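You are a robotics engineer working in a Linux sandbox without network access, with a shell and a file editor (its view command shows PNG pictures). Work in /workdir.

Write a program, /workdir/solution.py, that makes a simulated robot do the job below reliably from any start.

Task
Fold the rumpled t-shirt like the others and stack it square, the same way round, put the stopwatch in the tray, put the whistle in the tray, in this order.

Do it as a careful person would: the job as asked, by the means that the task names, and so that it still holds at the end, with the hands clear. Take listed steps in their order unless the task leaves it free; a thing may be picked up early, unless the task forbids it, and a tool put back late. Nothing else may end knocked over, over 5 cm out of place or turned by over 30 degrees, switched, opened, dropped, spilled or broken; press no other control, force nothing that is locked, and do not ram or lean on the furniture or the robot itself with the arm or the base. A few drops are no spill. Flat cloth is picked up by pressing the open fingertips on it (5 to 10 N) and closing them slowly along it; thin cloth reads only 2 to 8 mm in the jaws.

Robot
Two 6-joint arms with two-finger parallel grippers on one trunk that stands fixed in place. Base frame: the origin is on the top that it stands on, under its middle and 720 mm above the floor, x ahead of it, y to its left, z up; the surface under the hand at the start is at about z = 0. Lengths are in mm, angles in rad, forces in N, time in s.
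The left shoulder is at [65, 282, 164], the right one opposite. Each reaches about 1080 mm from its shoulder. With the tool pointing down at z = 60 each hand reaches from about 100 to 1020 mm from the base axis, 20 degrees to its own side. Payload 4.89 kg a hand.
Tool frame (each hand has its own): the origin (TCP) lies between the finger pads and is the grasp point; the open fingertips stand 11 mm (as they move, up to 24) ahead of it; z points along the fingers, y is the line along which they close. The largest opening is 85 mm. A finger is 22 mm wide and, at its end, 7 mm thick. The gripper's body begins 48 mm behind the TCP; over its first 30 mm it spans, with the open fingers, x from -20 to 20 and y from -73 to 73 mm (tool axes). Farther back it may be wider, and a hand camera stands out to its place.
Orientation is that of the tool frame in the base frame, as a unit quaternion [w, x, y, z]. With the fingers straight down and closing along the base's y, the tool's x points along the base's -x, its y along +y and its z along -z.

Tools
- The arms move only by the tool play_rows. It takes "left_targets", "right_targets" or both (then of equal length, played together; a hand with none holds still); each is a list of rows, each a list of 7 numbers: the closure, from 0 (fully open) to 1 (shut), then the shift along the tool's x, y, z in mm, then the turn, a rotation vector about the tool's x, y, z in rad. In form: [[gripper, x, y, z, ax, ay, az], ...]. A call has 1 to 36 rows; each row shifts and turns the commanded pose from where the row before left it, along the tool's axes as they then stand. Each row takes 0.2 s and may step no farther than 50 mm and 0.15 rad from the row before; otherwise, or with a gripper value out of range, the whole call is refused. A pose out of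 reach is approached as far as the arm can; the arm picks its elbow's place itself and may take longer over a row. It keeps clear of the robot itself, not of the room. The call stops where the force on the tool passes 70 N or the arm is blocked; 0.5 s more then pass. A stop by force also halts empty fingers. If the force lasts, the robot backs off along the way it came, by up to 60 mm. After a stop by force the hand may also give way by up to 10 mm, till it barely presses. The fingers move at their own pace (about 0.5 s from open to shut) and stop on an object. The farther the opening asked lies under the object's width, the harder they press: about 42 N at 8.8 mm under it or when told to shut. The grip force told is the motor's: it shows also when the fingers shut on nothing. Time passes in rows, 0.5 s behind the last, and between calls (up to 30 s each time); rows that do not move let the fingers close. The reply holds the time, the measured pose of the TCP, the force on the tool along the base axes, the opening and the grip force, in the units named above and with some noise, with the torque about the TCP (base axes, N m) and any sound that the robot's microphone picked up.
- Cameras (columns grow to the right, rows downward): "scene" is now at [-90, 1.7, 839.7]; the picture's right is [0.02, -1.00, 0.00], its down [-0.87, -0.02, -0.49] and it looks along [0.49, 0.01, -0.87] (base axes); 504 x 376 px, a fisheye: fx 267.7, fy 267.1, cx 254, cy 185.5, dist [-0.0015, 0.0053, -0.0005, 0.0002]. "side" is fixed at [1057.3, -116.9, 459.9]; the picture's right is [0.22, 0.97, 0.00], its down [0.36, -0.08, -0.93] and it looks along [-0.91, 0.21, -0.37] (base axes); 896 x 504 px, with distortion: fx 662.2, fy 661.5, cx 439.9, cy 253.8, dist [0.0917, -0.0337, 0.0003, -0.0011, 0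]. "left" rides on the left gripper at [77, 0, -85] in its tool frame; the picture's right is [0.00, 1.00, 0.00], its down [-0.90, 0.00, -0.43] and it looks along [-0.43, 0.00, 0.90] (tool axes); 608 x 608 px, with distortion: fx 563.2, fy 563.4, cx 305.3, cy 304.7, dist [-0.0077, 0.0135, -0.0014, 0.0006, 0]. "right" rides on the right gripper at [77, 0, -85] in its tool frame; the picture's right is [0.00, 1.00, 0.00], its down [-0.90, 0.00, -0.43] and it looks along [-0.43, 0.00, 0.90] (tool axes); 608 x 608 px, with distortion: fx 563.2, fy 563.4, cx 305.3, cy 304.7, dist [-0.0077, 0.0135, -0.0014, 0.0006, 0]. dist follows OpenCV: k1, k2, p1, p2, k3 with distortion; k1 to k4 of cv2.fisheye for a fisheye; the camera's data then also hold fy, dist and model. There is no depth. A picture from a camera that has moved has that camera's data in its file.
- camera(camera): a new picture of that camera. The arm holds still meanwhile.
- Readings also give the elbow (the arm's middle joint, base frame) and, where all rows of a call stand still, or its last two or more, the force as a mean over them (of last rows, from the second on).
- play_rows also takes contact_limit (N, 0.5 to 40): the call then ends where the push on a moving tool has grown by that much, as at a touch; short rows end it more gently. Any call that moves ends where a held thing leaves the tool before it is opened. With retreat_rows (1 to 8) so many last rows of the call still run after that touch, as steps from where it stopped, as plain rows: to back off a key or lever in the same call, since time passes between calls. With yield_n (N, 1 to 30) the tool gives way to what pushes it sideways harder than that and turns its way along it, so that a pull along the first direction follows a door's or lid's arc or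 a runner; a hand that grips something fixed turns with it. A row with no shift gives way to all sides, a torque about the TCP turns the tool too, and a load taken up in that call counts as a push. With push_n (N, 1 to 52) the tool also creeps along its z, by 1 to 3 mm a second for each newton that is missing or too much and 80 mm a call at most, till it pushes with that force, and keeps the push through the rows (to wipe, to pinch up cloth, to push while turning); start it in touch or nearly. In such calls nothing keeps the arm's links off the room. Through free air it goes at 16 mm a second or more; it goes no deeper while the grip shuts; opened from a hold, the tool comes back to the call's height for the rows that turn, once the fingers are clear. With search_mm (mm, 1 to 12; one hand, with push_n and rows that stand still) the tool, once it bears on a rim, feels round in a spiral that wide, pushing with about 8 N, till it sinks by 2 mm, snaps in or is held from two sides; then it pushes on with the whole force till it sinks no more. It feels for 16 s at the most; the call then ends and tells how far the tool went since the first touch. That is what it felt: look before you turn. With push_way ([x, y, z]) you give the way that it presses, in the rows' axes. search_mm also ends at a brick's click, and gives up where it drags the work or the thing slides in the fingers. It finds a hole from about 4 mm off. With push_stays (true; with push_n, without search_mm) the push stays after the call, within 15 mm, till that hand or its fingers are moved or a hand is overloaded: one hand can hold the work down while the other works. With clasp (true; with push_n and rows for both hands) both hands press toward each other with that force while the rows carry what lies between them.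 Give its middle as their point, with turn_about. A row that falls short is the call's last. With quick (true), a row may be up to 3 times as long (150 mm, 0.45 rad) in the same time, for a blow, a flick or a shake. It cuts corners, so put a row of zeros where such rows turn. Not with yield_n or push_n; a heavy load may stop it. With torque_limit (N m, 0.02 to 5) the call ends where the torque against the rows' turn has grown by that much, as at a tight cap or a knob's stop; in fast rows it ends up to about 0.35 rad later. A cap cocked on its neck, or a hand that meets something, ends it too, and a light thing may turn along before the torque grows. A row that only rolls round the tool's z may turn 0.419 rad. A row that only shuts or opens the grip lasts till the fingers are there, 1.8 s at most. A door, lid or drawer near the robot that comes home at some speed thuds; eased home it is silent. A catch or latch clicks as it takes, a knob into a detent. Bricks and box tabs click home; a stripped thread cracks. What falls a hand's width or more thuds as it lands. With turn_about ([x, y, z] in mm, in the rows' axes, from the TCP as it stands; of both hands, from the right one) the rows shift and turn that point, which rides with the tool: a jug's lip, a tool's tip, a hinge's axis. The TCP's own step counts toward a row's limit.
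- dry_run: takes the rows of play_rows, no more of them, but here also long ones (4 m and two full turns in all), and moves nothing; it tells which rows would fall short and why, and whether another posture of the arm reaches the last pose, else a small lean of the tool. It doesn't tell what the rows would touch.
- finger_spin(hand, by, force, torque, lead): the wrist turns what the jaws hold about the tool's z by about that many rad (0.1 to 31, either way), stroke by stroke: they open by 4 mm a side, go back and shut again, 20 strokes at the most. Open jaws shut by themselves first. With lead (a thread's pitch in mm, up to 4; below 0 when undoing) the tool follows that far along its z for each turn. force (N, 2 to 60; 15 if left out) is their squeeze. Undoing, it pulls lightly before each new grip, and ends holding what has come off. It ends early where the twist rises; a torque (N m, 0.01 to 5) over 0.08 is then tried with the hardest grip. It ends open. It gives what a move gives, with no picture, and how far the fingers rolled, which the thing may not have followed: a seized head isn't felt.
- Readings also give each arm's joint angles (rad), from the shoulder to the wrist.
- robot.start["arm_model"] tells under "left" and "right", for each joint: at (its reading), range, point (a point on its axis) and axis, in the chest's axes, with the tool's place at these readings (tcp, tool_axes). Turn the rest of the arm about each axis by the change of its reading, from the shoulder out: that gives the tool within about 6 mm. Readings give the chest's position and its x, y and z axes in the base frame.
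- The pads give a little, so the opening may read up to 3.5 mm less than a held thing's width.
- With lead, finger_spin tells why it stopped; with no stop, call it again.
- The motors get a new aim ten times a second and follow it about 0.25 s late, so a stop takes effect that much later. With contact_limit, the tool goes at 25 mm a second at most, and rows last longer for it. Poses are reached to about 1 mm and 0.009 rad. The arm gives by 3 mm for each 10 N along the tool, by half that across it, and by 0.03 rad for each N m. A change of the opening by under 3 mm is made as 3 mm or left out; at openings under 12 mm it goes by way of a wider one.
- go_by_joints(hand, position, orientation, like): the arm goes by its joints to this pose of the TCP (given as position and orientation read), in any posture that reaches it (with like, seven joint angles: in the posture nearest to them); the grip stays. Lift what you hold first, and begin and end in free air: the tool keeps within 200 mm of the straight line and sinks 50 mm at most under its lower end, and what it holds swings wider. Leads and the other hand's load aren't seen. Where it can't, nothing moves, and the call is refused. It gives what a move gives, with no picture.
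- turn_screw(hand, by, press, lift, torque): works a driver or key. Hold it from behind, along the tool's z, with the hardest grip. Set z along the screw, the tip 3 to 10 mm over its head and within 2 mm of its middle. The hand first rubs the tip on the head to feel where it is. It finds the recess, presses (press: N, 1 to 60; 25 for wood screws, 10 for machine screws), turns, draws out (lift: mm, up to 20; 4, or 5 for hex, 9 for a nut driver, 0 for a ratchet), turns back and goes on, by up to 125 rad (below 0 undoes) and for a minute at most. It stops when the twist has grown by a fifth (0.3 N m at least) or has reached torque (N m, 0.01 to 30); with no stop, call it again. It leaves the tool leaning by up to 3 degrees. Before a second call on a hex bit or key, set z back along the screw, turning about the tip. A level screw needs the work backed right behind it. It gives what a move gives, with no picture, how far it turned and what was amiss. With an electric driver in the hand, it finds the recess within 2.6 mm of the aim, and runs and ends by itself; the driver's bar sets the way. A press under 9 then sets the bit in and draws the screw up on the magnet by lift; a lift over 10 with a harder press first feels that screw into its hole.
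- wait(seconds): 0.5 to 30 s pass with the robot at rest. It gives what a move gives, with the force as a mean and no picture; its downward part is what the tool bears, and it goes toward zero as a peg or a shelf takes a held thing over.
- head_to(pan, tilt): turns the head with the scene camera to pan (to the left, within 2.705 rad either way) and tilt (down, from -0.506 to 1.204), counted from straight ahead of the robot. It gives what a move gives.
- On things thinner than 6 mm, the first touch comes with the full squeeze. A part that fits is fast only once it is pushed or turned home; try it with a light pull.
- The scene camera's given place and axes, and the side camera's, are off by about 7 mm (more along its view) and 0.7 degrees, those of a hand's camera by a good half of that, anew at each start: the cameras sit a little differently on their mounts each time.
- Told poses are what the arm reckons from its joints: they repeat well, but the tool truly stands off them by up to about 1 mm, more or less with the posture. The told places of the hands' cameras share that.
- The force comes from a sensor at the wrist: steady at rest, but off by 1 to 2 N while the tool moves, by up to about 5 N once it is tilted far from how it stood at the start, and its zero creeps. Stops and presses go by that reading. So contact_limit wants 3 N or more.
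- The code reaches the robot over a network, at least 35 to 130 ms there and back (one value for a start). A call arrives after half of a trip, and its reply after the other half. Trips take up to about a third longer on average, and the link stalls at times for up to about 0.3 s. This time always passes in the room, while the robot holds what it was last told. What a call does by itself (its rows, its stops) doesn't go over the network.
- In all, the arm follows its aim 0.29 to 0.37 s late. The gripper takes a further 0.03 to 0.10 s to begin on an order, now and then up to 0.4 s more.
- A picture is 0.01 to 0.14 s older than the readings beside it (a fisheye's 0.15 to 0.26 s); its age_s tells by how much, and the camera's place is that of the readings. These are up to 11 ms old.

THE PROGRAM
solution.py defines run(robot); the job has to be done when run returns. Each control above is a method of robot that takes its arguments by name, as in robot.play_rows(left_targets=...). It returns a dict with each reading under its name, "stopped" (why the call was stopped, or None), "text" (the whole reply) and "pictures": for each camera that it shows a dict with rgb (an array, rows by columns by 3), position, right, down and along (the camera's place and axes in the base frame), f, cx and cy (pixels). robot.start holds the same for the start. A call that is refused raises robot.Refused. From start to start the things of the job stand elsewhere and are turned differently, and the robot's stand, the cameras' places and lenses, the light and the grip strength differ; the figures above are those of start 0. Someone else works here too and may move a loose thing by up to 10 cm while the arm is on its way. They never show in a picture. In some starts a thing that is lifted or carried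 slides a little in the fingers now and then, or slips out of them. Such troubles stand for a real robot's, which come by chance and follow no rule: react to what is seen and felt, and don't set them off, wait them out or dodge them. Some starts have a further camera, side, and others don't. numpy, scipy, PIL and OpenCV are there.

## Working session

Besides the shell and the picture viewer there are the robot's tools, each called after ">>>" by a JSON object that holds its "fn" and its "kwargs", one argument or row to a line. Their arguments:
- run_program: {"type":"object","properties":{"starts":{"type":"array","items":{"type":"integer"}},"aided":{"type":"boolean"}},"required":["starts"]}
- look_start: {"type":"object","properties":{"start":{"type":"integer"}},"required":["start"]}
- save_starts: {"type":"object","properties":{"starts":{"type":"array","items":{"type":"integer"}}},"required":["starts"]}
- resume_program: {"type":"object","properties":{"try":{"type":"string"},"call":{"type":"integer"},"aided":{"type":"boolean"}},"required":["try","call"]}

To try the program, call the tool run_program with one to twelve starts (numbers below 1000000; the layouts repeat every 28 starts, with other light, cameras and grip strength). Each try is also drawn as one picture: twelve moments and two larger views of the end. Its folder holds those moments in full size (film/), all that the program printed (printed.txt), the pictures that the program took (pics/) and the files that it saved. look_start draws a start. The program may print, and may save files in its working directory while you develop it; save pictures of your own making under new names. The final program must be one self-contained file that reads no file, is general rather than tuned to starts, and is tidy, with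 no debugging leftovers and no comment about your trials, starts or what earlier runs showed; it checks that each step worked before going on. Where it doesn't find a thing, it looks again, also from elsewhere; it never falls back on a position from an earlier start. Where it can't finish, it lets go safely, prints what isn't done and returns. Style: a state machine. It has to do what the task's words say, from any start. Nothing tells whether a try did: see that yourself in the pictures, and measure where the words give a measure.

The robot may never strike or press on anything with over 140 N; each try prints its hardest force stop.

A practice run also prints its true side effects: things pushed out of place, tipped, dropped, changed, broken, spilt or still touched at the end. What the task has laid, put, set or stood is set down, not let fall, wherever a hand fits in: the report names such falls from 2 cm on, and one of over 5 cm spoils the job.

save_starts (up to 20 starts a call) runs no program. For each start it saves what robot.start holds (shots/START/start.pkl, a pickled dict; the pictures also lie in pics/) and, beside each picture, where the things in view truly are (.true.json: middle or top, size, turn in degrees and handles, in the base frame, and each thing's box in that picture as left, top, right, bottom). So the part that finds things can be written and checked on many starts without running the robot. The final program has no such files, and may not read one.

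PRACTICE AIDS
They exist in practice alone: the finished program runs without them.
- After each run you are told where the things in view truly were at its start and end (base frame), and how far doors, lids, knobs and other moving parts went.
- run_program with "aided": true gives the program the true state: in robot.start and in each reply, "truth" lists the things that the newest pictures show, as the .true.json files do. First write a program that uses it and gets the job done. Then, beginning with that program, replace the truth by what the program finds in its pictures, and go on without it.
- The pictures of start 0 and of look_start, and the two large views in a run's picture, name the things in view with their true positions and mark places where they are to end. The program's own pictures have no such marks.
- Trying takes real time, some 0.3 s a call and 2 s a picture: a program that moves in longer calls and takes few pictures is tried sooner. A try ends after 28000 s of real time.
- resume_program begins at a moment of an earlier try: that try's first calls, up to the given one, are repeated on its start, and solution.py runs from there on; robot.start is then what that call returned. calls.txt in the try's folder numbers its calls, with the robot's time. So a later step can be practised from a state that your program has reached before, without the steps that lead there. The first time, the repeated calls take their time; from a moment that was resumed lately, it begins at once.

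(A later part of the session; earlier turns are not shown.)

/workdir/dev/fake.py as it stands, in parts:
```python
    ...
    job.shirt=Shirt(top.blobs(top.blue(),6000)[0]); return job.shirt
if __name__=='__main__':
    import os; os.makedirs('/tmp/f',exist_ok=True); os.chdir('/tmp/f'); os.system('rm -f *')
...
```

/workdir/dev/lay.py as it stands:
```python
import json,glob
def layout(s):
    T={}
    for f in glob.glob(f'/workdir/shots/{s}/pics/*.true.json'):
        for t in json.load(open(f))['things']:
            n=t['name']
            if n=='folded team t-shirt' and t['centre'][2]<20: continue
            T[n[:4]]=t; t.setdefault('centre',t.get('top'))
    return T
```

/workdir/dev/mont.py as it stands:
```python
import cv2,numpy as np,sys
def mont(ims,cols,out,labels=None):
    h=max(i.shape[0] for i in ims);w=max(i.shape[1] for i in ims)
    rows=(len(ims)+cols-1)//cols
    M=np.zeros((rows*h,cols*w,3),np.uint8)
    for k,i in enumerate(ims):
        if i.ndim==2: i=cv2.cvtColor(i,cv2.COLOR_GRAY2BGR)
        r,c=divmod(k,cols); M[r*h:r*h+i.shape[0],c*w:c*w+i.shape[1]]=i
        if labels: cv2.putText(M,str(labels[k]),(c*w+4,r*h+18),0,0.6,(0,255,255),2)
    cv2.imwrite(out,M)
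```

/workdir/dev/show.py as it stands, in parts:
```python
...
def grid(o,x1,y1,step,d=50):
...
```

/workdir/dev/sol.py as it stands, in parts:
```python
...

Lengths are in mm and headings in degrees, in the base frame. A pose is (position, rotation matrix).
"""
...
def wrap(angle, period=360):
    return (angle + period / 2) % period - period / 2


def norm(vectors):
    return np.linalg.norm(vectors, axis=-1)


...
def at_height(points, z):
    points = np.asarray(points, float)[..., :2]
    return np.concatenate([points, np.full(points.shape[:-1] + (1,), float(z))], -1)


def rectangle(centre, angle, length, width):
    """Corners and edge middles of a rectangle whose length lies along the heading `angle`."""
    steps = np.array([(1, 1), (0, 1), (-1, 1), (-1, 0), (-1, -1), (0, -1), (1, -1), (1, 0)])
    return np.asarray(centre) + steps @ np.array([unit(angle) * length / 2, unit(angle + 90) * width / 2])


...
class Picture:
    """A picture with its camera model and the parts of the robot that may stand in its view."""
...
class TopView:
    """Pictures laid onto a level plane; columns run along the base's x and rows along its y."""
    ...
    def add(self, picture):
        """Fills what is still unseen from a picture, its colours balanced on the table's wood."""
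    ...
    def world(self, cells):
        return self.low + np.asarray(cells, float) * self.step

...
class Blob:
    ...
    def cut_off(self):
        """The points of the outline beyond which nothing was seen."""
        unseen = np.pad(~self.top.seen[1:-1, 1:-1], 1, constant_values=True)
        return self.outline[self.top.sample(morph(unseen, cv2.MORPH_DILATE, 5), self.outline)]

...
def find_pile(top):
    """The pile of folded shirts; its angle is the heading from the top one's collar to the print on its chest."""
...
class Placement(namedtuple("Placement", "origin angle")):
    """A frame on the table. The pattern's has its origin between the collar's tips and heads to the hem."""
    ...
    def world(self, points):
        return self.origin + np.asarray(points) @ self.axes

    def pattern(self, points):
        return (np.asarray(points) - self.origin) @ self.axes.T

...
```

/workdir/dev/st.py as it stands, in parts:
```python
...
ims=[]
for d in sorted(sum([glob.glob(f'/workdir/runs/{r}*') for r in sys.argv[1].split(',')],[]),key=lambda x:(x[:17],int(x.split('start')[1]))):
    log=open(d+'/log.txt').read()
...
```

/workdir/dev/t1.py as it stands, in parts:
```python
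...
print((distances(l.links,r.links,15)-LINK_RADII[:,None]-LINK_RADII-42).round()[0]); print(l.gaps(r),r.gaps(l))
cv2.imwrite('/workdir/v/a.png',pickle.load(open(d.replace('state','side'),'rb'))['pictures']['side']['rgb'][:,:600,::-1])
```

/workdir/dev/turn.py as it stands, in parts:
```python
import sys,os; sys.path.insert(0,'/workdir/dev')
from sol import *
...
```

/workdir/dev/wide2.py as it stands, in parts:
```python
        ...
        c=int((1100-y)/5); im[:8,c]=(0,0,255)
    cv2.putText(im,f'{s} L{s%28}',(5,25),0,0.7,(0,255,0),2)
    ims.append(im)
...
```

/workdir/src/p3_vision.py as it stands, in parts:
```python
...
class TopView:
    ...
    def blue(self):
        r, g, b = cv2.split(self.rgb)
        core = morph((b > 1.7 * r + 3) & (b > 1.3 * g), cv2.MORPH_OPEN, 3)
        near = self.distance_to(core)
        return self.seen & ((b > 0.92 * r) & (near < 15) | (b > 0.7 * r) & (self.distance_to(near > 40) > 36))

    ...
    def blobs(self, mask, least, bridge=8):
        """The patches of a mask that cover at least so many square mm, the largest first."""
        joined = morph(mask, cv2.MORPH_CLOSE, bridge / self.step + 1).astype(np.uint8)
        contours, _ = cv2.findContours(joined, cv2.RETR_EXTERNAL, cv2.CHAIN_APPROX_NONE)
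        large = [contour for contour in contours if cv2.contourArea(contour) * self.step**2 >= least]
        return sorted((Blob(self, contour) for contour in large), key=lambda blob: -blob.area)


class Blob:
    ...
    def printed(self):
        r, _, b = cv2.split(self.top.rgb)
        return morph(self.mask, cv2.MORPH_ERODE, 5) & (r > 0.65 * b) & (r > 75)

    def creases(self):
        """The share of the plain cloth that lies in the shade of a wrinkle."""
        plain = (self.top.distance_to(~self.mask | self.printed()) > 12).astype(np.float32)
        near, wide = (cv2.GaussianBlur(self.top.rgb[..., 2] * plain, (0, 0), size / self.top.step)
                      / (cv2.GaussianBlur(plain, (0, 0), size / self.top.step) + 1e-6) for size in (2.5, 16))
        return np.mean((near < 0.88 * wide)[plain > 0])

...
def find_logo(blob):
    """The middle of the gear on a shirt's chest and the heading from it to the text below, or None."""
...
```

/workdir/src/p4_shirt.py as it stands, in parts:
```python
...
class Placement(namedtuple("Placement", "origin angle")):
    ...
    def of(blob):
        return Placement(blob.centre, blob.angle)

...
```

```bash
cd /workdir; cat > dev/judge.py <<'E'
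"""judge.py RUN[,RUN] [starts]: final stacks of final-build runs"""
import sys,glob,re,os,json; sys.path.insert(0,'/workdir/dev')
from sol import *
from lay import layout
from mont import mont
def load(f):
    d=json.load(open(f[:-3]+'json')); p=Picture.__new__(Picture)
    p.rgb=cv2.imread(f)[...,::-1].copy(); p.eye=np.array(d['position']); p.axes=np.array([d['right'],d['down'],d['along']])
    p.focal=np.array([d['f'],d.get('fy',d['f'])]); p.middle=np.array([d['cx'],d['cy']]); p.fisheye=d.get('model')=='fisheye'
    p.dist=np.append(d.get('dist',[]),np.zeros(5)); p.gap=None; p.parts=np.array([[[0,0,-500.],[0,0,-501]]]); p.radii=np.array([1.]); return p
def hit(f,z=45):
    d=json.load(open(f[:-3]+'json')); e,a=np.array(d['position']),np.array(d['along']); return (e+a*(z-e[2])/a[2])[:2],e[2]
def img(top): return np.ascontiguousarray(np.clip(top.rgb[...,::-1]*1.3,0,255).astype(np.uint8))
def runs(spec,starts=None):
    ds=sorted(sum([glob.glob(f'/workdir/runs/{r}*') for r in spec.split(',')],[]),key=lambda x:(x[:17],int(x.split('start')[1])))
    return [d for d in ds if not starts or d.split('start')[1] in starts.split(',')]
def hands(d): return [f for f in sorted(glob.glob(d+'/pics/*.png')) if ('left' in f or 'right' in f) and '/000_' not in f]
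if __name__=='__main__':
    ims=[]
    for d in runs(*sys.argv[1:3]):
        s=int(d.split('start')[1]); L=layout(s%28); H=hands(d)
        pile=None
        for f in H[:6]:
            c,_=hit(f); b=find_pile(TopView(c-300,c+300,2.0,30).add(load(f)))
            if b and not len(b.cut_off()): pile=b; break
        fr=Placement(pile.centre,pile.angle) if pile else None
        if 'fold' in L:
            t=Placement(np.array(L['fold']['centre'][:2]),L['fold']['yaw']-90)
            if fr is None or norm(t.origin-fr.origin)<15: fr=t
            else: print('true pile differs',s,t,fr)
        cand=[f for f in H if norm(hit(f,59)[0]-fr.origin)<22 and hit(f)[1]>330]
        f=cand[-1]
        top=TopView((-170,-170),(170,170),1.0,0); top.grid=at_height(fr.world(top.grid[...,:2]),57); top.add(load(f))
        im=img(top); cv2.rectangle(im,(170-122,170-107),(170+122,170+107),(0,255,0)); im=np.ascontiguousarray(im.transpose(1,0,2))
        cv2.putText(im,f'{s} L{s%28} '+os.path.basename(f)[:-4],(3,13),0,0.45,(0,255,255),1); ims.append(im)
    mont(ims,4,'/workdir/v/a.png')
E
python3 dev/judge.py 045
```

```text
(no output)
```

View /workdir/v/a.png

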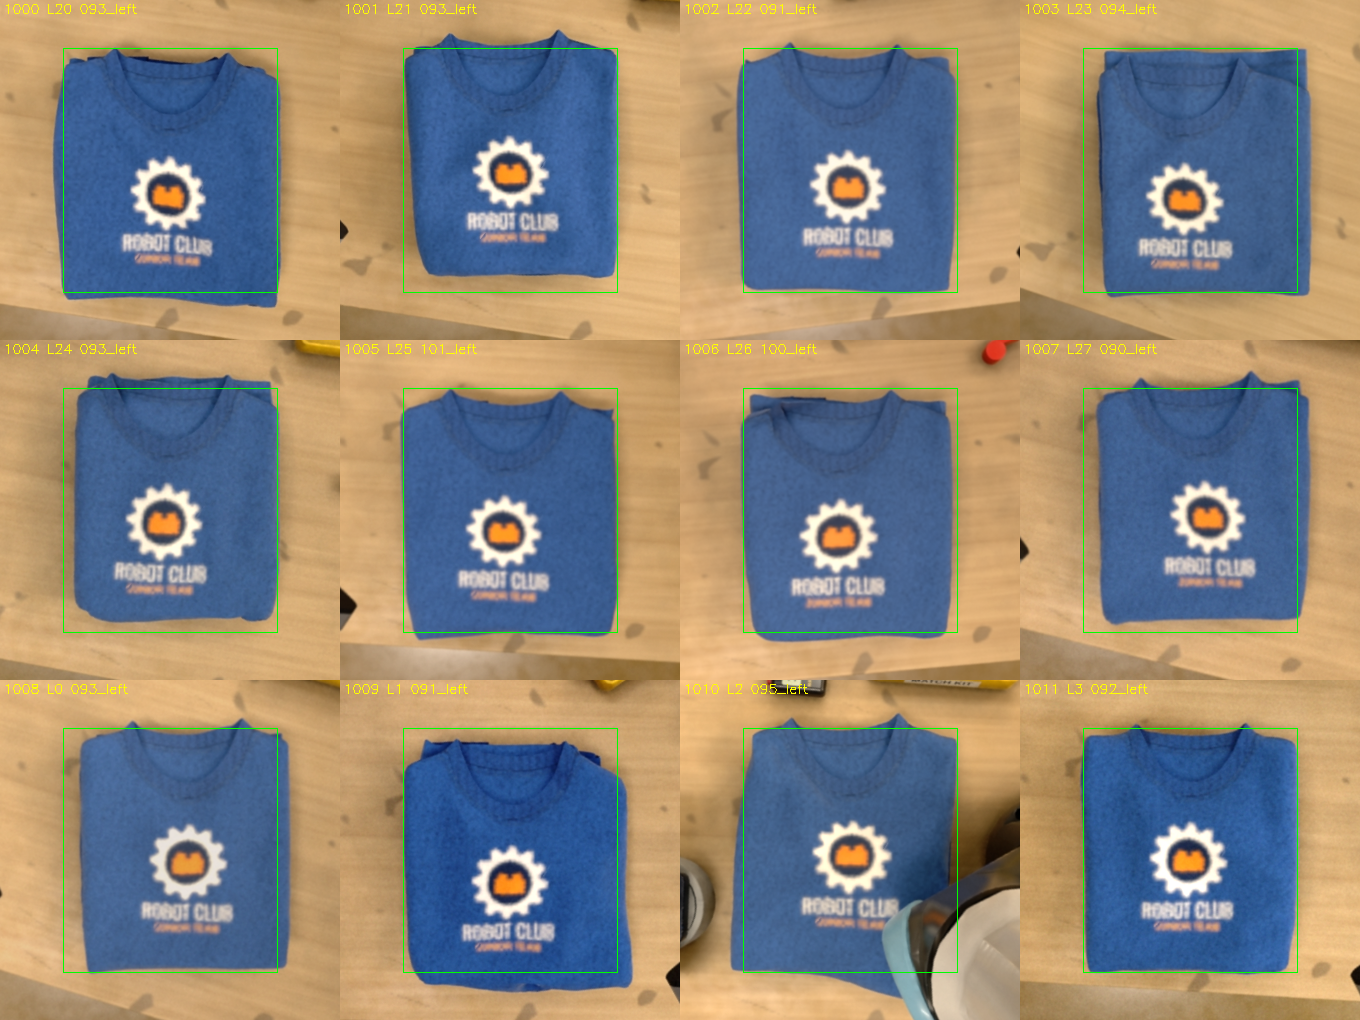

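```bash
cd /workdir; python3 - <<'E'
s=open('dev/judge.py').read()
i=s.index("        if 'fold' in L:"); j=s.index("        cand=")
s=s[:i]+"        if fr is None:\n            c,_=hit(H[0]); fr=Placement.of(find_pile(TopView(c-300,c+300,2.0,30).add(load(H[0]))))\n"+s[j:]
s=s.replace("        cv2.putText(im","""        t2=TopView(fr.origin-250,fr.origin+250,1.0,57).add(load(f)); b=next(b for b in t2.blobs(t2.blue(),30000)); o=fr.pattern(b.outline); lg=find_logo(b)
        print(s,'L',s%28,'min',o.min(0).round(),'max',o.max(0).round(),'size',np.ptp(o,axis=0).round(),'logo',lg and (fr.pattern(lg.centre).round(),round(wrap(lg.angle-fr.angle))),'fill',round(b.fill,2),'crease',round(float(b.creases()),3),'|',open(d+'/printed.txt').read().replace('\\n','; ')[:200],'| t',open(d+'/calls.txt').read().split('\\n')[-2].split()[1])
        cv2.putText(im""")
open('dev/judge.py','w').write(s)
E
python3 dev/judge.py 045
```

```text
1000 L 20 min [-125. -120.] max [133. 111.] size [258. 231.] logo (array([20., -4.]), 0) fill 0.9 crease 0.003 |  | t 231.2
1001 L 21 min [-138. -101.] max [111. 114.] size [249. 215.] logo (array([4., 5.]), 1) fill 0.9 crease 0.004 | Setback in pick_up: the stopwatch is no longer where it was;  | t 269.3
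1002 L 22 min [-134. -119.] max [120. 103.] size [254. 222.] logo (array([10., -8.]), -1) fill 0.92 crease 0.002 |  | t 252.8
1003 L 23 min [-118.  -96.] max [133. 119.] size [251. 215.] logo (array([ 32., -10.]), -1) fill 0.95 crease 0.006 |  | t 241.9
1004 L 24 min [-134.  -95.] max [117. 113.] size [251. 208.] logo (array([14., -4.]), -3) fill 0.94 crease 0.01 |  | t 239.1
1005 L 25 min [-121. -114.] max [132. 107.] size [252. 221.] logo (array([20., -8.]), 0) fill 0.92 crease 0.001 |  | t 244.9
1006 L 26 min [-118. -114.] max [140. 105.] size [258. 220.] logo (array([ 30., -11.]), 2) fill 0.93 crease 0.011 | Setback in set_down: stopped in row 6 (right hand): the held thing left the tool; the commanded pose is now the measured one;  | t 294.6
1007 L 27 min [-134.  -91.] max [119. 125.] size [254. 216.] logo (array([11., 21.]), 2) fill 0.91 crease 0.003 | Setback in set_down: the tray is no longer where it was; Setback in pick_up: the whistle is no longer where it was;  | t 294.5
1008 L 0 min [-139.  -88.] max [119. 127.] size [259. 215.] logo (array([ 4., 23.]), 0) fill 0.93 crease 0.001 |  | t 234.7
1009 L 1 min [-108. -106.] max [147. 124.] size [255. 230.] logo (array([36.,  0.]), -1) fill 0.92 crease 0.007 |  | t 249.2
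1010 L 2 min [-137. -121.] max [156. 112.] size [292. 233.] logo (array([5., 1.]), 4) fill 0.76 crease 0.008 |  | t 251.6
1011 L 3 min [-132. -112.] max [120. 108.] size [252. 220.] logo (array([ 4., -3.]), 0) fill 0.92 crease 0.003 |  | t 238.7
```

View /workdir/v/a.png

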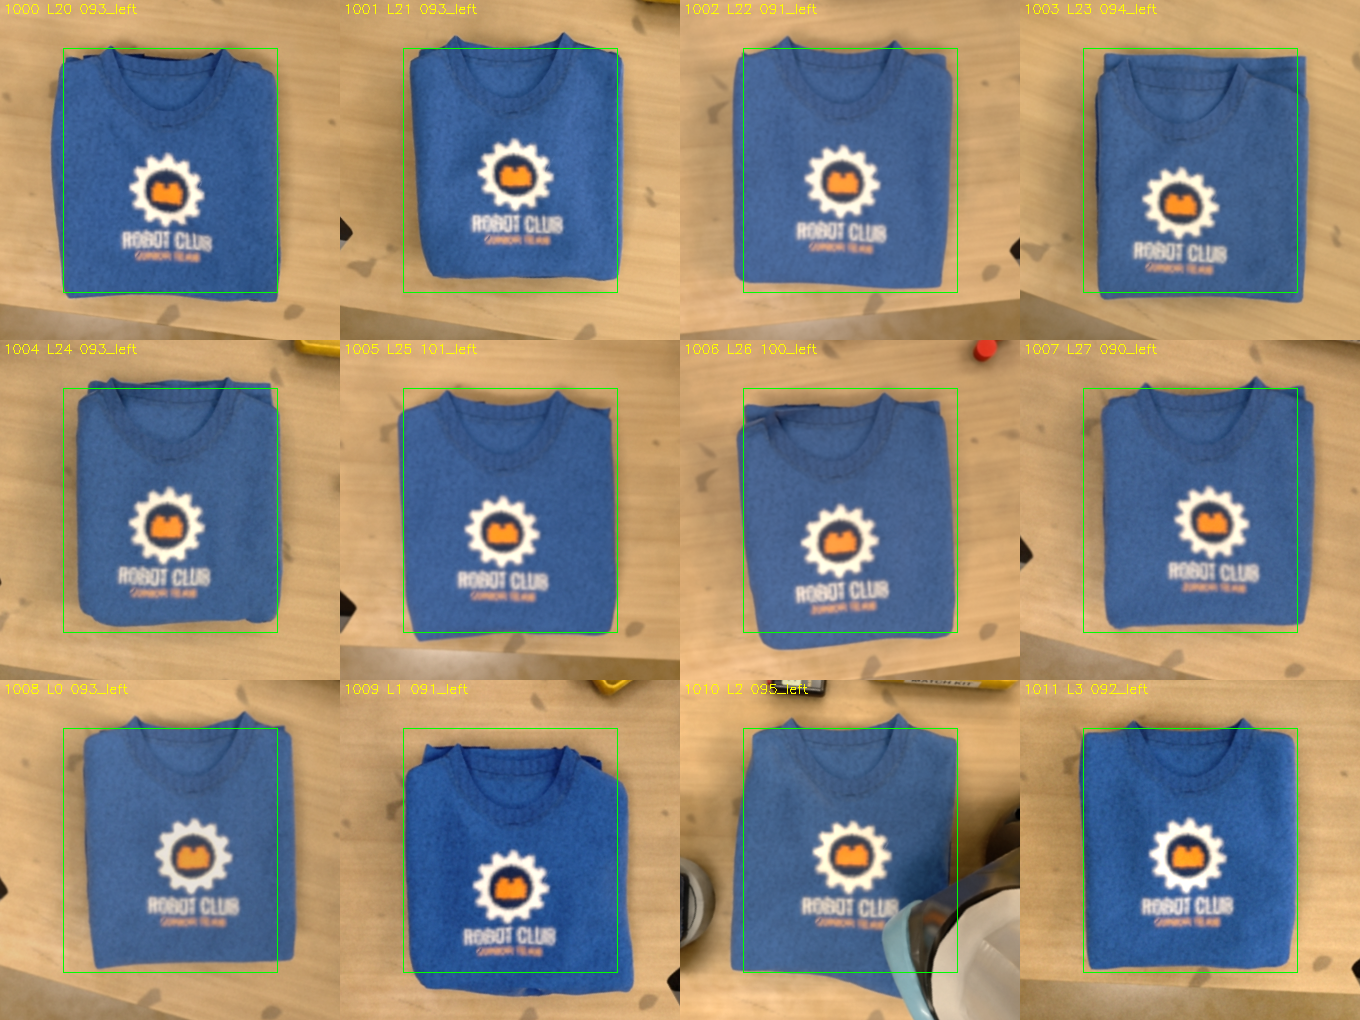

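View /workdir/runs/045_start1010/film.png

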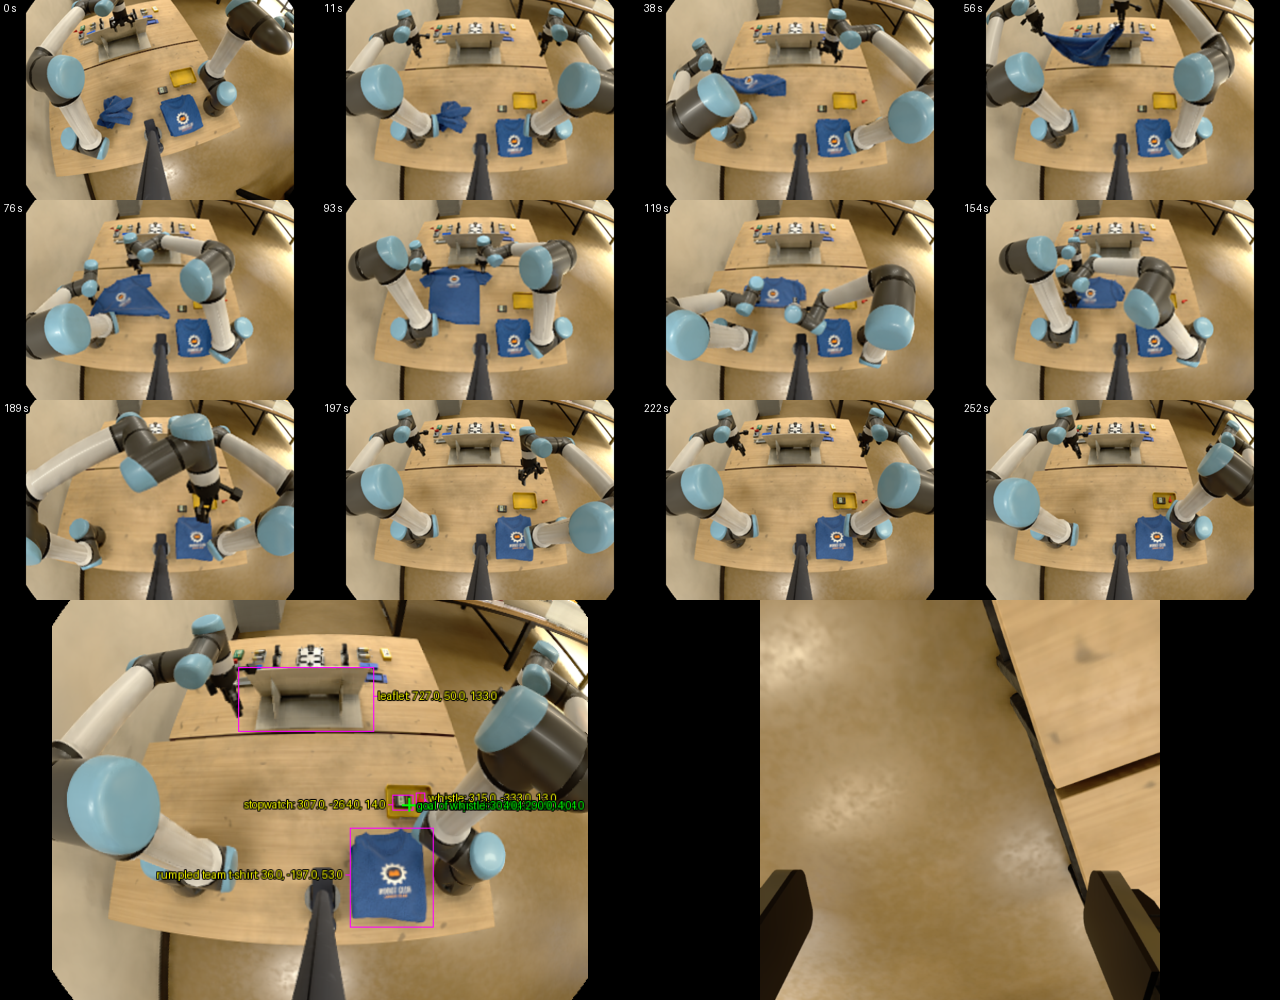

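```bash
cd /workdir; cat > dev/seq.py <<'E'
"""seq.py RUN start [n0 n1]: hand pictures of a final-build run as top views"""
import sys; sys.path.insert(0,'/workdir/dev')
from judge import *
d,=runs(*sys.argv[1:3]); ims=[]
a,b=map(int,sys.argv[3:5]) if len(sys.argv)>3 else (0,999)
for f in hands(d):
    n=int(os.path.basename(f)[:3])
    if not a<=n<=b: continue
    c,h=hit(f,7); top=TopView(c-330,c+330,2.0,7).add(load(f)); im=np.ascontiguousarray(img(top).transpose(1,0,2)[::-1,::-1])
    cv2.putText(im,os.path.basename(f)[:-4]+f' {c.round()}',(3,13),0,0.45,(0,255,255),1); ims.append(im)
mont(ims,4,'/workdir/v/a.png')
E
python3 dev/seq.py 045 1010 0 96; grep -h "found pile\|T halved\|T end\|halved \[\|STACK" runs/038_start*/log.txt | head -30; cat dev/off.py; cat dev/m.py
```

```text
  found pile [497.08, 162.72] 16.7 234.94 210.42
  halved [19.0, 8.0, 15.0, 6.0, 13.0] [256.0, 259.0, 258.0, 259.0, 256.0] turn 2.34 -0.19 creases 0.02
  T halved hem apart 332.09 [[360, -424, 9], [357, -92, 2], [483, -47, 1], [466, -455, 1]] [352.0, -255.0, 7.0] 31.0 [[578.0, -438.0, 9.0], [584.0, -78.0, 9.0], [354.0, -85.0, 7.0], [360.0, -424.0, 9.0]]
  found pile [492.12, 162.96] 16.39 235.3 210.69
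  T end hem apart 106.48 [[392, 87, 42], [365, 190, 42], [500, 130, 48], [466, 188, 42]] [386.0, 124.0, 53.0] 80.0 [[632.0, 99.0, 56.0], [575.0, 292.0, 57.0], [353.0, 232.0, 53.0], [406.0, 27.0, 46.0]]
  STACK [-124.97, -111.67] [120.85, 105.38] logo [17.51, -6.31] -0.39 fill 0.93 creases 0.02
  found pile [493.0, 160.5] 0.0 242.0 216.0
  halved [24.0, 7.0, 19.0, 6.0, 19.0] [257.0, 256.0, 258.0, 257.0, 257.0] turn -0.26 -0.53 creases 0.02
  T halved hem apart 333.02 [[353, -416, 2], [357, -83, 2], [467, -45, 1], [452, -442, 1]] [343.0, -252.0, 5.0] 30.0 [[571.0, -427.0, 11.0], [574.0, -67.0, 15.0], [352.0, -79.0, 10.0], [352.0, -416.0, 12.0]]
  found pile [495.0, 153.5] -0.0 242.0 216.0
  T end hem apart 56.65 [[388, 110, 43], [408, 163, 43], [486, 118, 42], [481, 172, 54]] [382.0, 157.0, 46.0] 73.0 [[618.0, 55.0, 55.0], [621.0, 251.0, 56.0], [391.0, 258.0, 54.0], [382.0, 58.0, 55.0]]
  STACK [-132.0, -108.0] [126.0, 108.0] logo [11.75, 4.25] -0.03 fill 0.92 creases 0.0
  found pile [62.98, -194.38] 181.97 240.07 215.18
  halved [29.0, 3.0, 15.0, -0.0, 30.0] [270.0, 272.0, 272.0, 271.0, 269.0] turn 0.78 2.35 creases 0.02
  halved [66.0, 32.0, -10.0, -18.0, -29.0] [239.0, 242.0, 246.0, 251.0, 259.0] turn -34.46 -35.71 creases 0.01
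  halved [65.0, 34.0, -10.0, -16.0, -27.0] [238.0, 243.0, 246.0, 251.0, 259.0] turn -34.11 -35.0 creases 0.01
  halved [25.0, 5.0, 17.0, 3.0, 21.0] [258.0, 258.0, 260.0, 260.0, 258.0] turn 0.26 -0.43 creases 0.02
  T halved hem apart 321.93 [[481, 336, 6], [457, 15, 11], [393, -15, 1], [386, 380, 8]] [491.0, 185.0, 4.0] 30.0 [[260.0, 360.0, 17.0], [257.0, 9.0, 17.0], [424.0, -30.0, 9.0], [481.0, 342.0, 15.0]]
  found pile [63.98, -194.38] 180.0 240.0 218.0
  T end hem apart 59.03 [[171, -140, 43], [160, -198, 43], [83, -151, 42], [68, -218, 57]] [175.0, -193.0, 48.0] 72.0 [[-64.0, -98.0, 53.0], [-57.0, -281.0, 53.0], [165.0, -296.0, 57.0], [168.0, -90.0, 50.0]]
  STACK [-122.0, -112.0] [132.0, 104.0] logo [23.43, 0.0] -2.94 fill 0.81 creases 0.01
  found pile [528.86, 261.41] 2.2 233.91 211.0
  halved [27.0, 6.0, 17.0, 4.0, 19.0] [260.0, 261.0, 262.0, 261.0, 260.0] turn 0.78 0.82 creases 0.02
  T halved hem apart 331.04 [[356, -361, 2], [356, -30, 7], [473, 7, 1], [458, -385, 1]] [341.0, -192.0, 5.0] 32.0 [[571.0, -374.0, 9.0], [577.0, -14.0, 17.0], [356.0, -22.0, 2.0], [356.0, -361.0, 2.0]]
  found pile [528.3, 261.93] 2.05 234.07 210.94
  T end hem apart 65.28 [[429, 219, 43], [423, 284, 43], [503, 223, 42], [523, 277, 61]] [412.0, 250.0, 43.0] 72.0 [[655.0, 165.0, 55.0], [639.0, 358.0, 61.0], [414.0, 356.0, 51.0], [430.0, 152.0, 60.0]]
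  STACK [-128.38, -105.75] [125.17, 106.9] logo [12.34, 0.99] 1.24 fill 0.91 creases 0.0
  found pile [528.71, 110.59] -1.59 242.35 213.86
  halved [22.0, 7.0, 18.0, 6.0, 19.0] [255.0, 256.0, 257.0, 257.0, 256.0] turn -0.26 -1.24 creases 0.01
  T halved hem apart 334.02 [[363, -471, 2], [361, -137, 5], [474, -89, 1], [471, -487, 1]] [349.0, -304.0, 5.0] 31.0 [[580.0, -475.0, 10.0], [580.0, -114.0, 13.0], [364.0, -127.0, 2.0], [363.0, -471.0, 2.0]]
import sys,glob; sys.path.insert(0,'/workdir/dev')
from sol import *
from mont import mont
def pic(run,n):
    f=glob.glob(f'/workdir/runs/{run}/p{n:03d}*')[0]; d=pickle.load(open(f,'rb'))
    p=Picture.__new__(Picture); vars(p).update(d['vars']); p.truth={t['name'][:4]:t for t in (d['truth'] or [])[::-1]}; return p
def img(top): return np.ascontiguousarray(np.clip(top.rgb[...,::-1]*1.3,0,255).astype(np.uint8))
def up(im): return np.ascontiguousarray(im.transpose(1,0,2)[::-1,::-1])
"""m.py RUN[,RUN]: true stack measures in the true pile frame"""
import sys,glob,re,pickle,numpy as np,math
sys.path.insert(0,'/workdir/dev')
from lay import layout
from sol import Placement,wrap
for run in sys.argv[1].split(','):
  for d in sorted(glob.glob(f'/workdir/runs/{run}_*'),key=lambda x:int(x.split('start')[1])):
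    fs=sorted(glob.glob(d+'/p*check_stack_*t.pkl'))
    if not fs: print(d[-12:],'no stack'); continue
    T=pickle.load(open(fs[-1],'rb'))['truth']
    if not T: continue
    r=[t for t in T if 'rumpled' in t['name']][0]
    L=layout(int(d.split('start')[1])%28).get('fold')
    ps=[t for t in T if 'folded' in t['name'] and t['centre'][2]>20] or [L]
    p=ps[0]
    if p is None: print('no pile'); continue
    key=[k for k in p if 'turn' in k or 'yaw' in k][0]
    F=Placement(np.array(p['centre'][:2]),p[key]-90)
    f=lambda a:np.round(F.pattern(np.array(a)[...,:2])).astype(int).tolist()
    log=open(d+'/log.txt').read()
    side=re.findall(r'stack from.*side (\S+)',log)
    C=sorted(f(r['corners']),key=lambda c:(c[0]>0,c[1]>0))
    est=re.findall(r'found pile \[(\S+), (\S+)\] (\S+)',log)[-1]
    print(d[-11:],side[-1:],'corners',C,'neck',f(r['neck']),'hem',f(r['own_corners'][:2]),'mid',f(r['centre']),'z',r['top_z'],'est',f([float(est[0]),float(est[1])]),round(wrap(float(est[2])-F.angle),1),re.findall(r'\{.*\}',log)[0])
```

View /workdir/v/a.png

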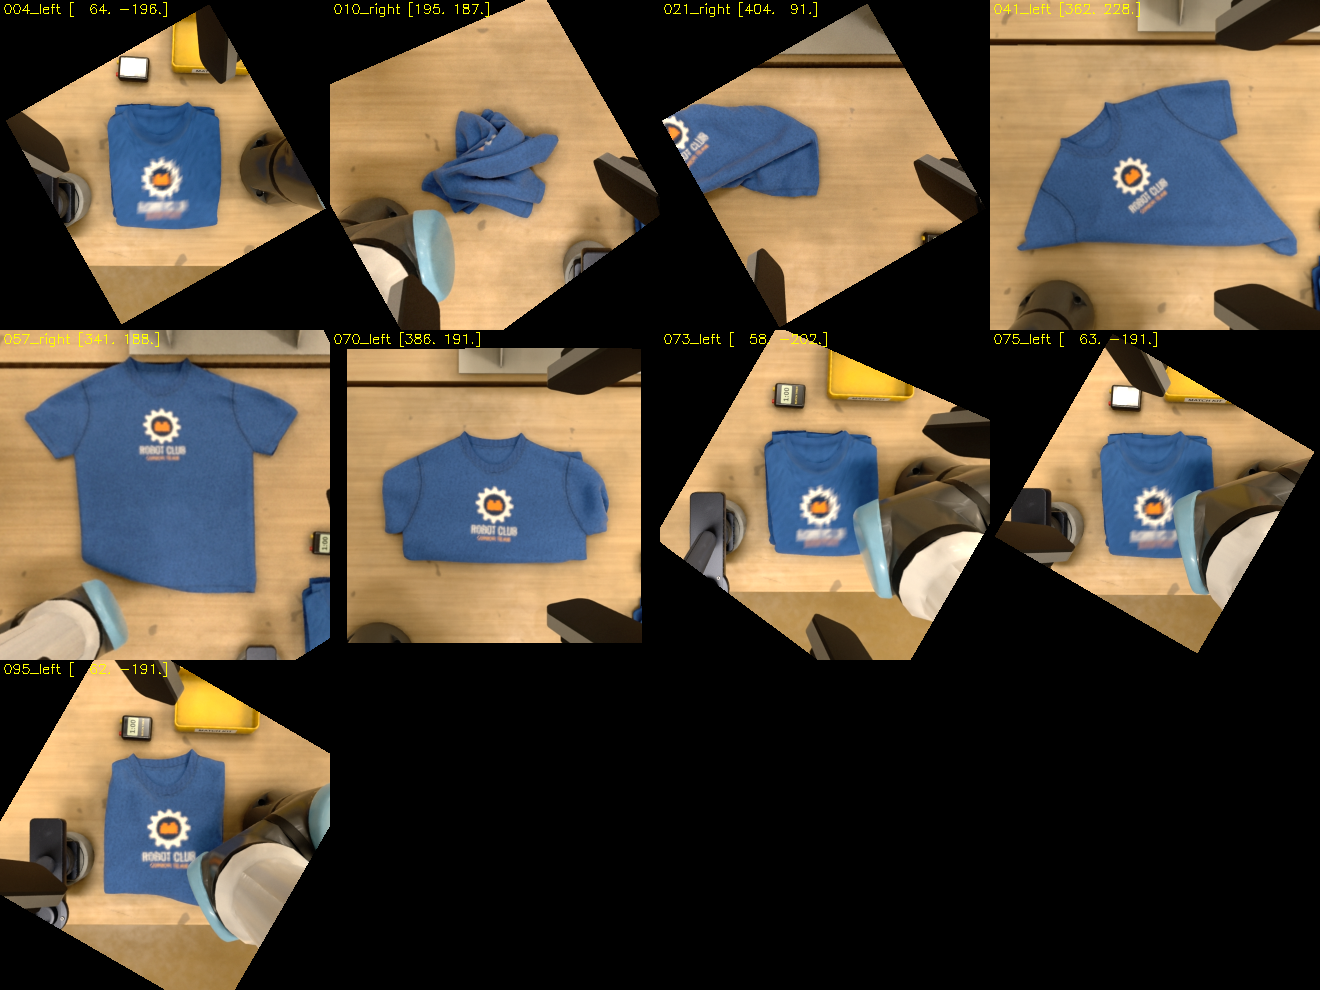

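```bash
cd /workdir; python3 dev/m.py 036,037,038 | cut -c1-230; python3 - <<'E'
import pickle,glob
f=sorted(glob.glob('/workdir/runs/038_start*/p*check_stack_*t.pkl'))[0]
for t in pickle.load(open(f,'rb'))['truth']: print(t)
E
```

```text
36_start152 ['1'] corners [[-98, -91], [-112, 101], [146, -81], [130, 104]] neck [-109, -11] hem [[-62, 10], [-100, 55]] mid [20, 4] z 79.0 est [5, -1] 0.4 {}
36_start157 ['1'] corners [[-124, -96], [-126, 108], [122, -92], [122, 100]] neck [-101, -15] hem [[-115, -12], [-118, 65]] mid [8, 3] z 72.0 est [-3, -1] -0.3 {}
36_start159 ['1'] corners [[-115, -101], [-123, 100], [120, -94], [115, 105]] neck [-118, -13] hem [[-101, -17], [-117, 46]] mid [4, 3] z 68.0 est [-4, 0] 1.0 {}
36_start161 ['1'] corners [[-114, -105], [-102, 105], [119, -101], [127, 97]] neck [-114, 1] hem [[-102, -35], [-100, 54]] mid [9, -1] z 73.0 est [2, -2] -0.2 {}
36_start163 ['1'] corners [[-101, -85], [-106, 101], [127, -89], [125, 103]] neck [-107, -2] hem [[-58, 31], [-87, 42]] mid [22, 5] z 78.0 est [4, 3] -0.6 {}
36_start164 ['1'] corners [[-105, -95], [-92, 109], [132, -93], [133, 102]] neck [-110, 9] hem [[-71, -7], [-91, 40]] mid [19, 6] z 70.0 est [3, 0] -1.2 {}
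36_start165 ['1'] corners [[-120, -93], [-112, 109], [125, -93], [128, 104]] neck [-98, 2] hem [[-114, -18], [-112, 56]] mid [15, 8] z 70.0 est [2, 3] 0.1 {}
36_start167 ['1'] corners [[-115, -105], [-114, 107], [116, -100], [122, 101]] neck [-116, 1] hem [[-113, -50], [-113, 33]] mid [5, 2] z 67.0 est [-1, -1] 0.0 {}
36_start168 ['1'] corners [[-116, -95], [-119, 111], [117, -97], [123, 105]] neck [-109, 4] hem [[-101, -12], [-115, 66]] mid [9, 6] z 69.0 est [2, 3] -1.1 {}
36_start180 ['1'] corners [[-122, -96], [-123, 112], [107, -65], [117, 109]] neck [-107, -6] hem [[-127, -5], [-100, 87]] mid [1, 13] z 83.0 est [3, 4] 0.4 {}
36_start185 ['1'] corners [[-109, -97], [-98, 105], [131, -95], [132, 97]] neck [-115, -5] hem [[-68, -11], [-93, 59]] mid [15, 3] z 69.0 est [1, 1] -0.5 {}
36_start189 ['1'] corners [[-129, -82], [-119, 101], [118, -85], [112, 97]] neck [-125, -12] hem [[-99, 17], [-106, 47]] mid [2, 4] z 80.0 est [-1, -2] -0.4 {}
37_start200 ['-1'] corners [[-116, -110], [-107, 106], [114, -107], [109, 87]] neck [-123, 6] hem [[-102, -31], [-94, 24]] mid [1, -5] z 78.0 est [0, -2] -0.4 {}
37_start205 ['-1'] corners [[-117, -98], [-114, 94], [122, -102], [122, 94]] neck [-106, 5] hem [[-111, -43], [-96, 16]] mid [14, -2] z 74.0 est [3, 2] -1.0 {}
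37_start208 ['1'] corners [[-135, -76], [-124, 117], [106, -86], [118, 104]] neck [-112, -8] hem [[-120, 17], [-117, 91]] mid [3, 13] z 78.0 est [-1, 6] -0.3 {}
37_start213 ['1'] corners [[-130, -98], [-124, 112], [125, -89], [127, 103]] neck [-92, -10] hem [[-124, -36], [-111, 49]] mid [12, 7] z 68.0 est [0, 1] -0.6 {}
37_start215 ['-1'] corners [[-106, -109], [-97, 100], [127, -108], [124, 95]] neck [-113, -2] hem [[-93, -25], [-91, 26]] mid [14, -6] z 70.0 est [4, -1] -0.1 {}
37_start217 ['1'] corners [[-120, -104], [-120, 105], [112, -94], [115, 98]] neck [-121, 3] hem [[-113, -27], [-118, 61]] mid [0, 3] z 70.0 est [-5, 3] -0.6 {}
37_start219 ['1'] corners [[-119, -91], [-111, 98], [121, -94], [120, 103]] neck [-116, -1] hem [[-102, -3], [-102, 28]] mid [9, 3] z 71.0 est [1, -1] -0.2 {}
37_start220 ['1'] corners [[-125, -98], [-116, 101], [114, -90], [119, 96]] neck [-115, 1] hem [[-118, -26], [-108, 33]] mid [3, 2] z 69.0 est [1, -1] -1.2 {}
37_start222 ['1'] corners [[-120, -100], [-111, 107], [116, -96], [113, 100]] neck [-125, -8] hem [[-92, 0], [-113, 57]] mid [2, 5] z 69.0 est [-3, 0] -0.6 {}
37_start236 ['1'] corners [[-126, -92], [-125, 106], [109, -86], [119, 104]] neck [-112, -5] hem [[-123, -7], [-124, 61]] mid [2, 7] z 70.0 est [-2, 0] 0.6 {}
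37_start241 ['1'] corners [[-132, -84], [-124, 109], [108, -85], [115, 102]] neck [-131, 6] hem [[-122, -4], [-113, 46]] mid [-4, 10] z 80.0 est [-3, 6] -0.7 {}
37_start247 ['1'] corners [[-113, -90], [-115, 108], [120, -79], [121, 106]] neck [-115, -3] hem [[-105, -9], [-110, 52]] mid [5, 10] z 72.0 est [1, 4] 0.5 {}
38_start252 ['1'] corners [[-123, -105], [-114, 107], [114, -102], [116, 99]] neck [-114, -6] hem [[-119, -43], [-115, 63]] mid [4, -2] z 80.0 est [-1, 0] -0.6 {}
38_start253 ['-1'] corners [[-113, -97], [-100, 103], [123, -104], [130, 92]] neck [-111, 2] hem [[-106, -45], [-85, 7]] mid [13, -2] z 73.0 est [2, -4] -1.0 {}
38_start254 ['-1'] corners [[-108, -101], [-97, 104], [125, -101], [124, 82]] neck [-111, 2] hem [[-109, -51], [-96, 6]] mid [11, -3] z 72.0 est [0, -1] -2.0 {}
38_start255 ['-1'] corners [[-102, -104], [-107, 101], [124, -103], [118, 91]] neck [-114, -5] hem [[-99, -37], [-102, 28]] mid [11, -1] z 72.0 est [2, 1] -0.9 {}
38_start257 ['-1'] corners [[-111, -100], [-109, 98], [122, -103], [121, 94]] neck [-113, -3] hem [[-106, -41], [-99, 25]] mid [10, 0] z 75.0 est [0, 1] 0.4 {}
38_start258 ['1'] corners [[-117, -107], [-115, 102], [119, -97], [126, 95]] neck [-109, 0] hem [[-110, -42], [-83, 54]] mid [9, -4] z 71.0 est [0, -3] -0.4 {}
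38_start259 ['-1'] corners [[-114, -104], [-115, 99], [120, -102], [114, 93]] neck [-115, -2] hem [[-111, -56], [-102, 17]] mid [7, -3] z 69.0 est [-1, -2] 0.2 {}
38_start262 ['1'] corners [[-107, -105], [-116, 97], [122, -100], [124, 92]] neck [-110, -7] hem [[-97, -22], [-111, 41]] mid [11, -1] z 71.0 est [0, -2] -1.1 {}
38_start263 ['-1'] corners [[-112, -99], [-108, 99], [120, -106], [126, 102]] neck [-110, 8] hem [[-106, -44], [-93, 21]] mid [13, -1] z 76.0 est [1, 4] 0.0 {}
38_start266 ['-1'] corners [[-105, -105], [-113, 97], [125, -96], [122, 94]] neck [-111, 5] hem [[-104, -44], [-103, 22]] mid [11, -2] z 72.0 est [4, 1] 1.0 {}
38_start268 ['-1'] corners [[-110, -103], [-102, 105], [118, -111], [97, 101]] neck [-117, -18] hem [[-107, -59], [-46, 37]] mid [11, -6] z 80.0 est [2, 1] -2.5 {}
38_start270 ['1'] corners [[-105, -95], [-109, 105], [133, -90], [131, 104]] neck [-102, 0] hem [[-98, -19], [-102, 40]] mid [17, 9] z 69.0 est [8, 6] -0.9 {}
{'name': 'rumpled team t-shirt', 'centre': [498.0, 162.0, 52.0], 'corners': [[632.0, 99.0, 56.0], [575.0, 292.0, 57.0], [353.0, 232.0, 53.0], [406.0, 27.0, 46.0]], 'top_z': 80.0, 'own_corners': [[392.0, 87.0, 42.0], [365.0, 190.0, 42.0], [500.0, 130.0, 48.0], [466.0, 188.0, 42.0]], 'lies_open': 0.3, 'neck': [386.0, 124.0, 53.0]}
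{'name': 'stopwatch', 'centre': [206.0, 53.0, 10.0], 'size': [46.0, 64.0, 20.0], 'yaw': 140.0, 'tilt': 0, 'foot_top_z': [0.0, 20.0]}
{'name': 'match tray', 'top': [214.0, 258.0, 4.0], 'size': [154.0, 109.0], 'yaw': -89.0}
{'name': 'whistle', 'centre': [421.0, 385.0, 9.0], 'size': [45.0, 22.0, 18.0], 'yaw': -13.0, 'tilt': 0, 'foot_top_z': [0.0, 18.0]}
{'name': 'folded team t-shirt', 'centre': [493.0, 163.0, 31.0], 'size': [215.0, 244.0, 21.0], 'yaw': 107.0, 'tilt': 0, 'foot_top_z': [21.0, 41.0]}
{'name': 'folded team t-shirt', 'centre': [484.0, 150.0, 10.0], 'size': [215.0, 244.0, 21.0], 'yaw': 104.0, 'tilt': 0, 'foot_top_z': [-2.0, 22.0]}
```

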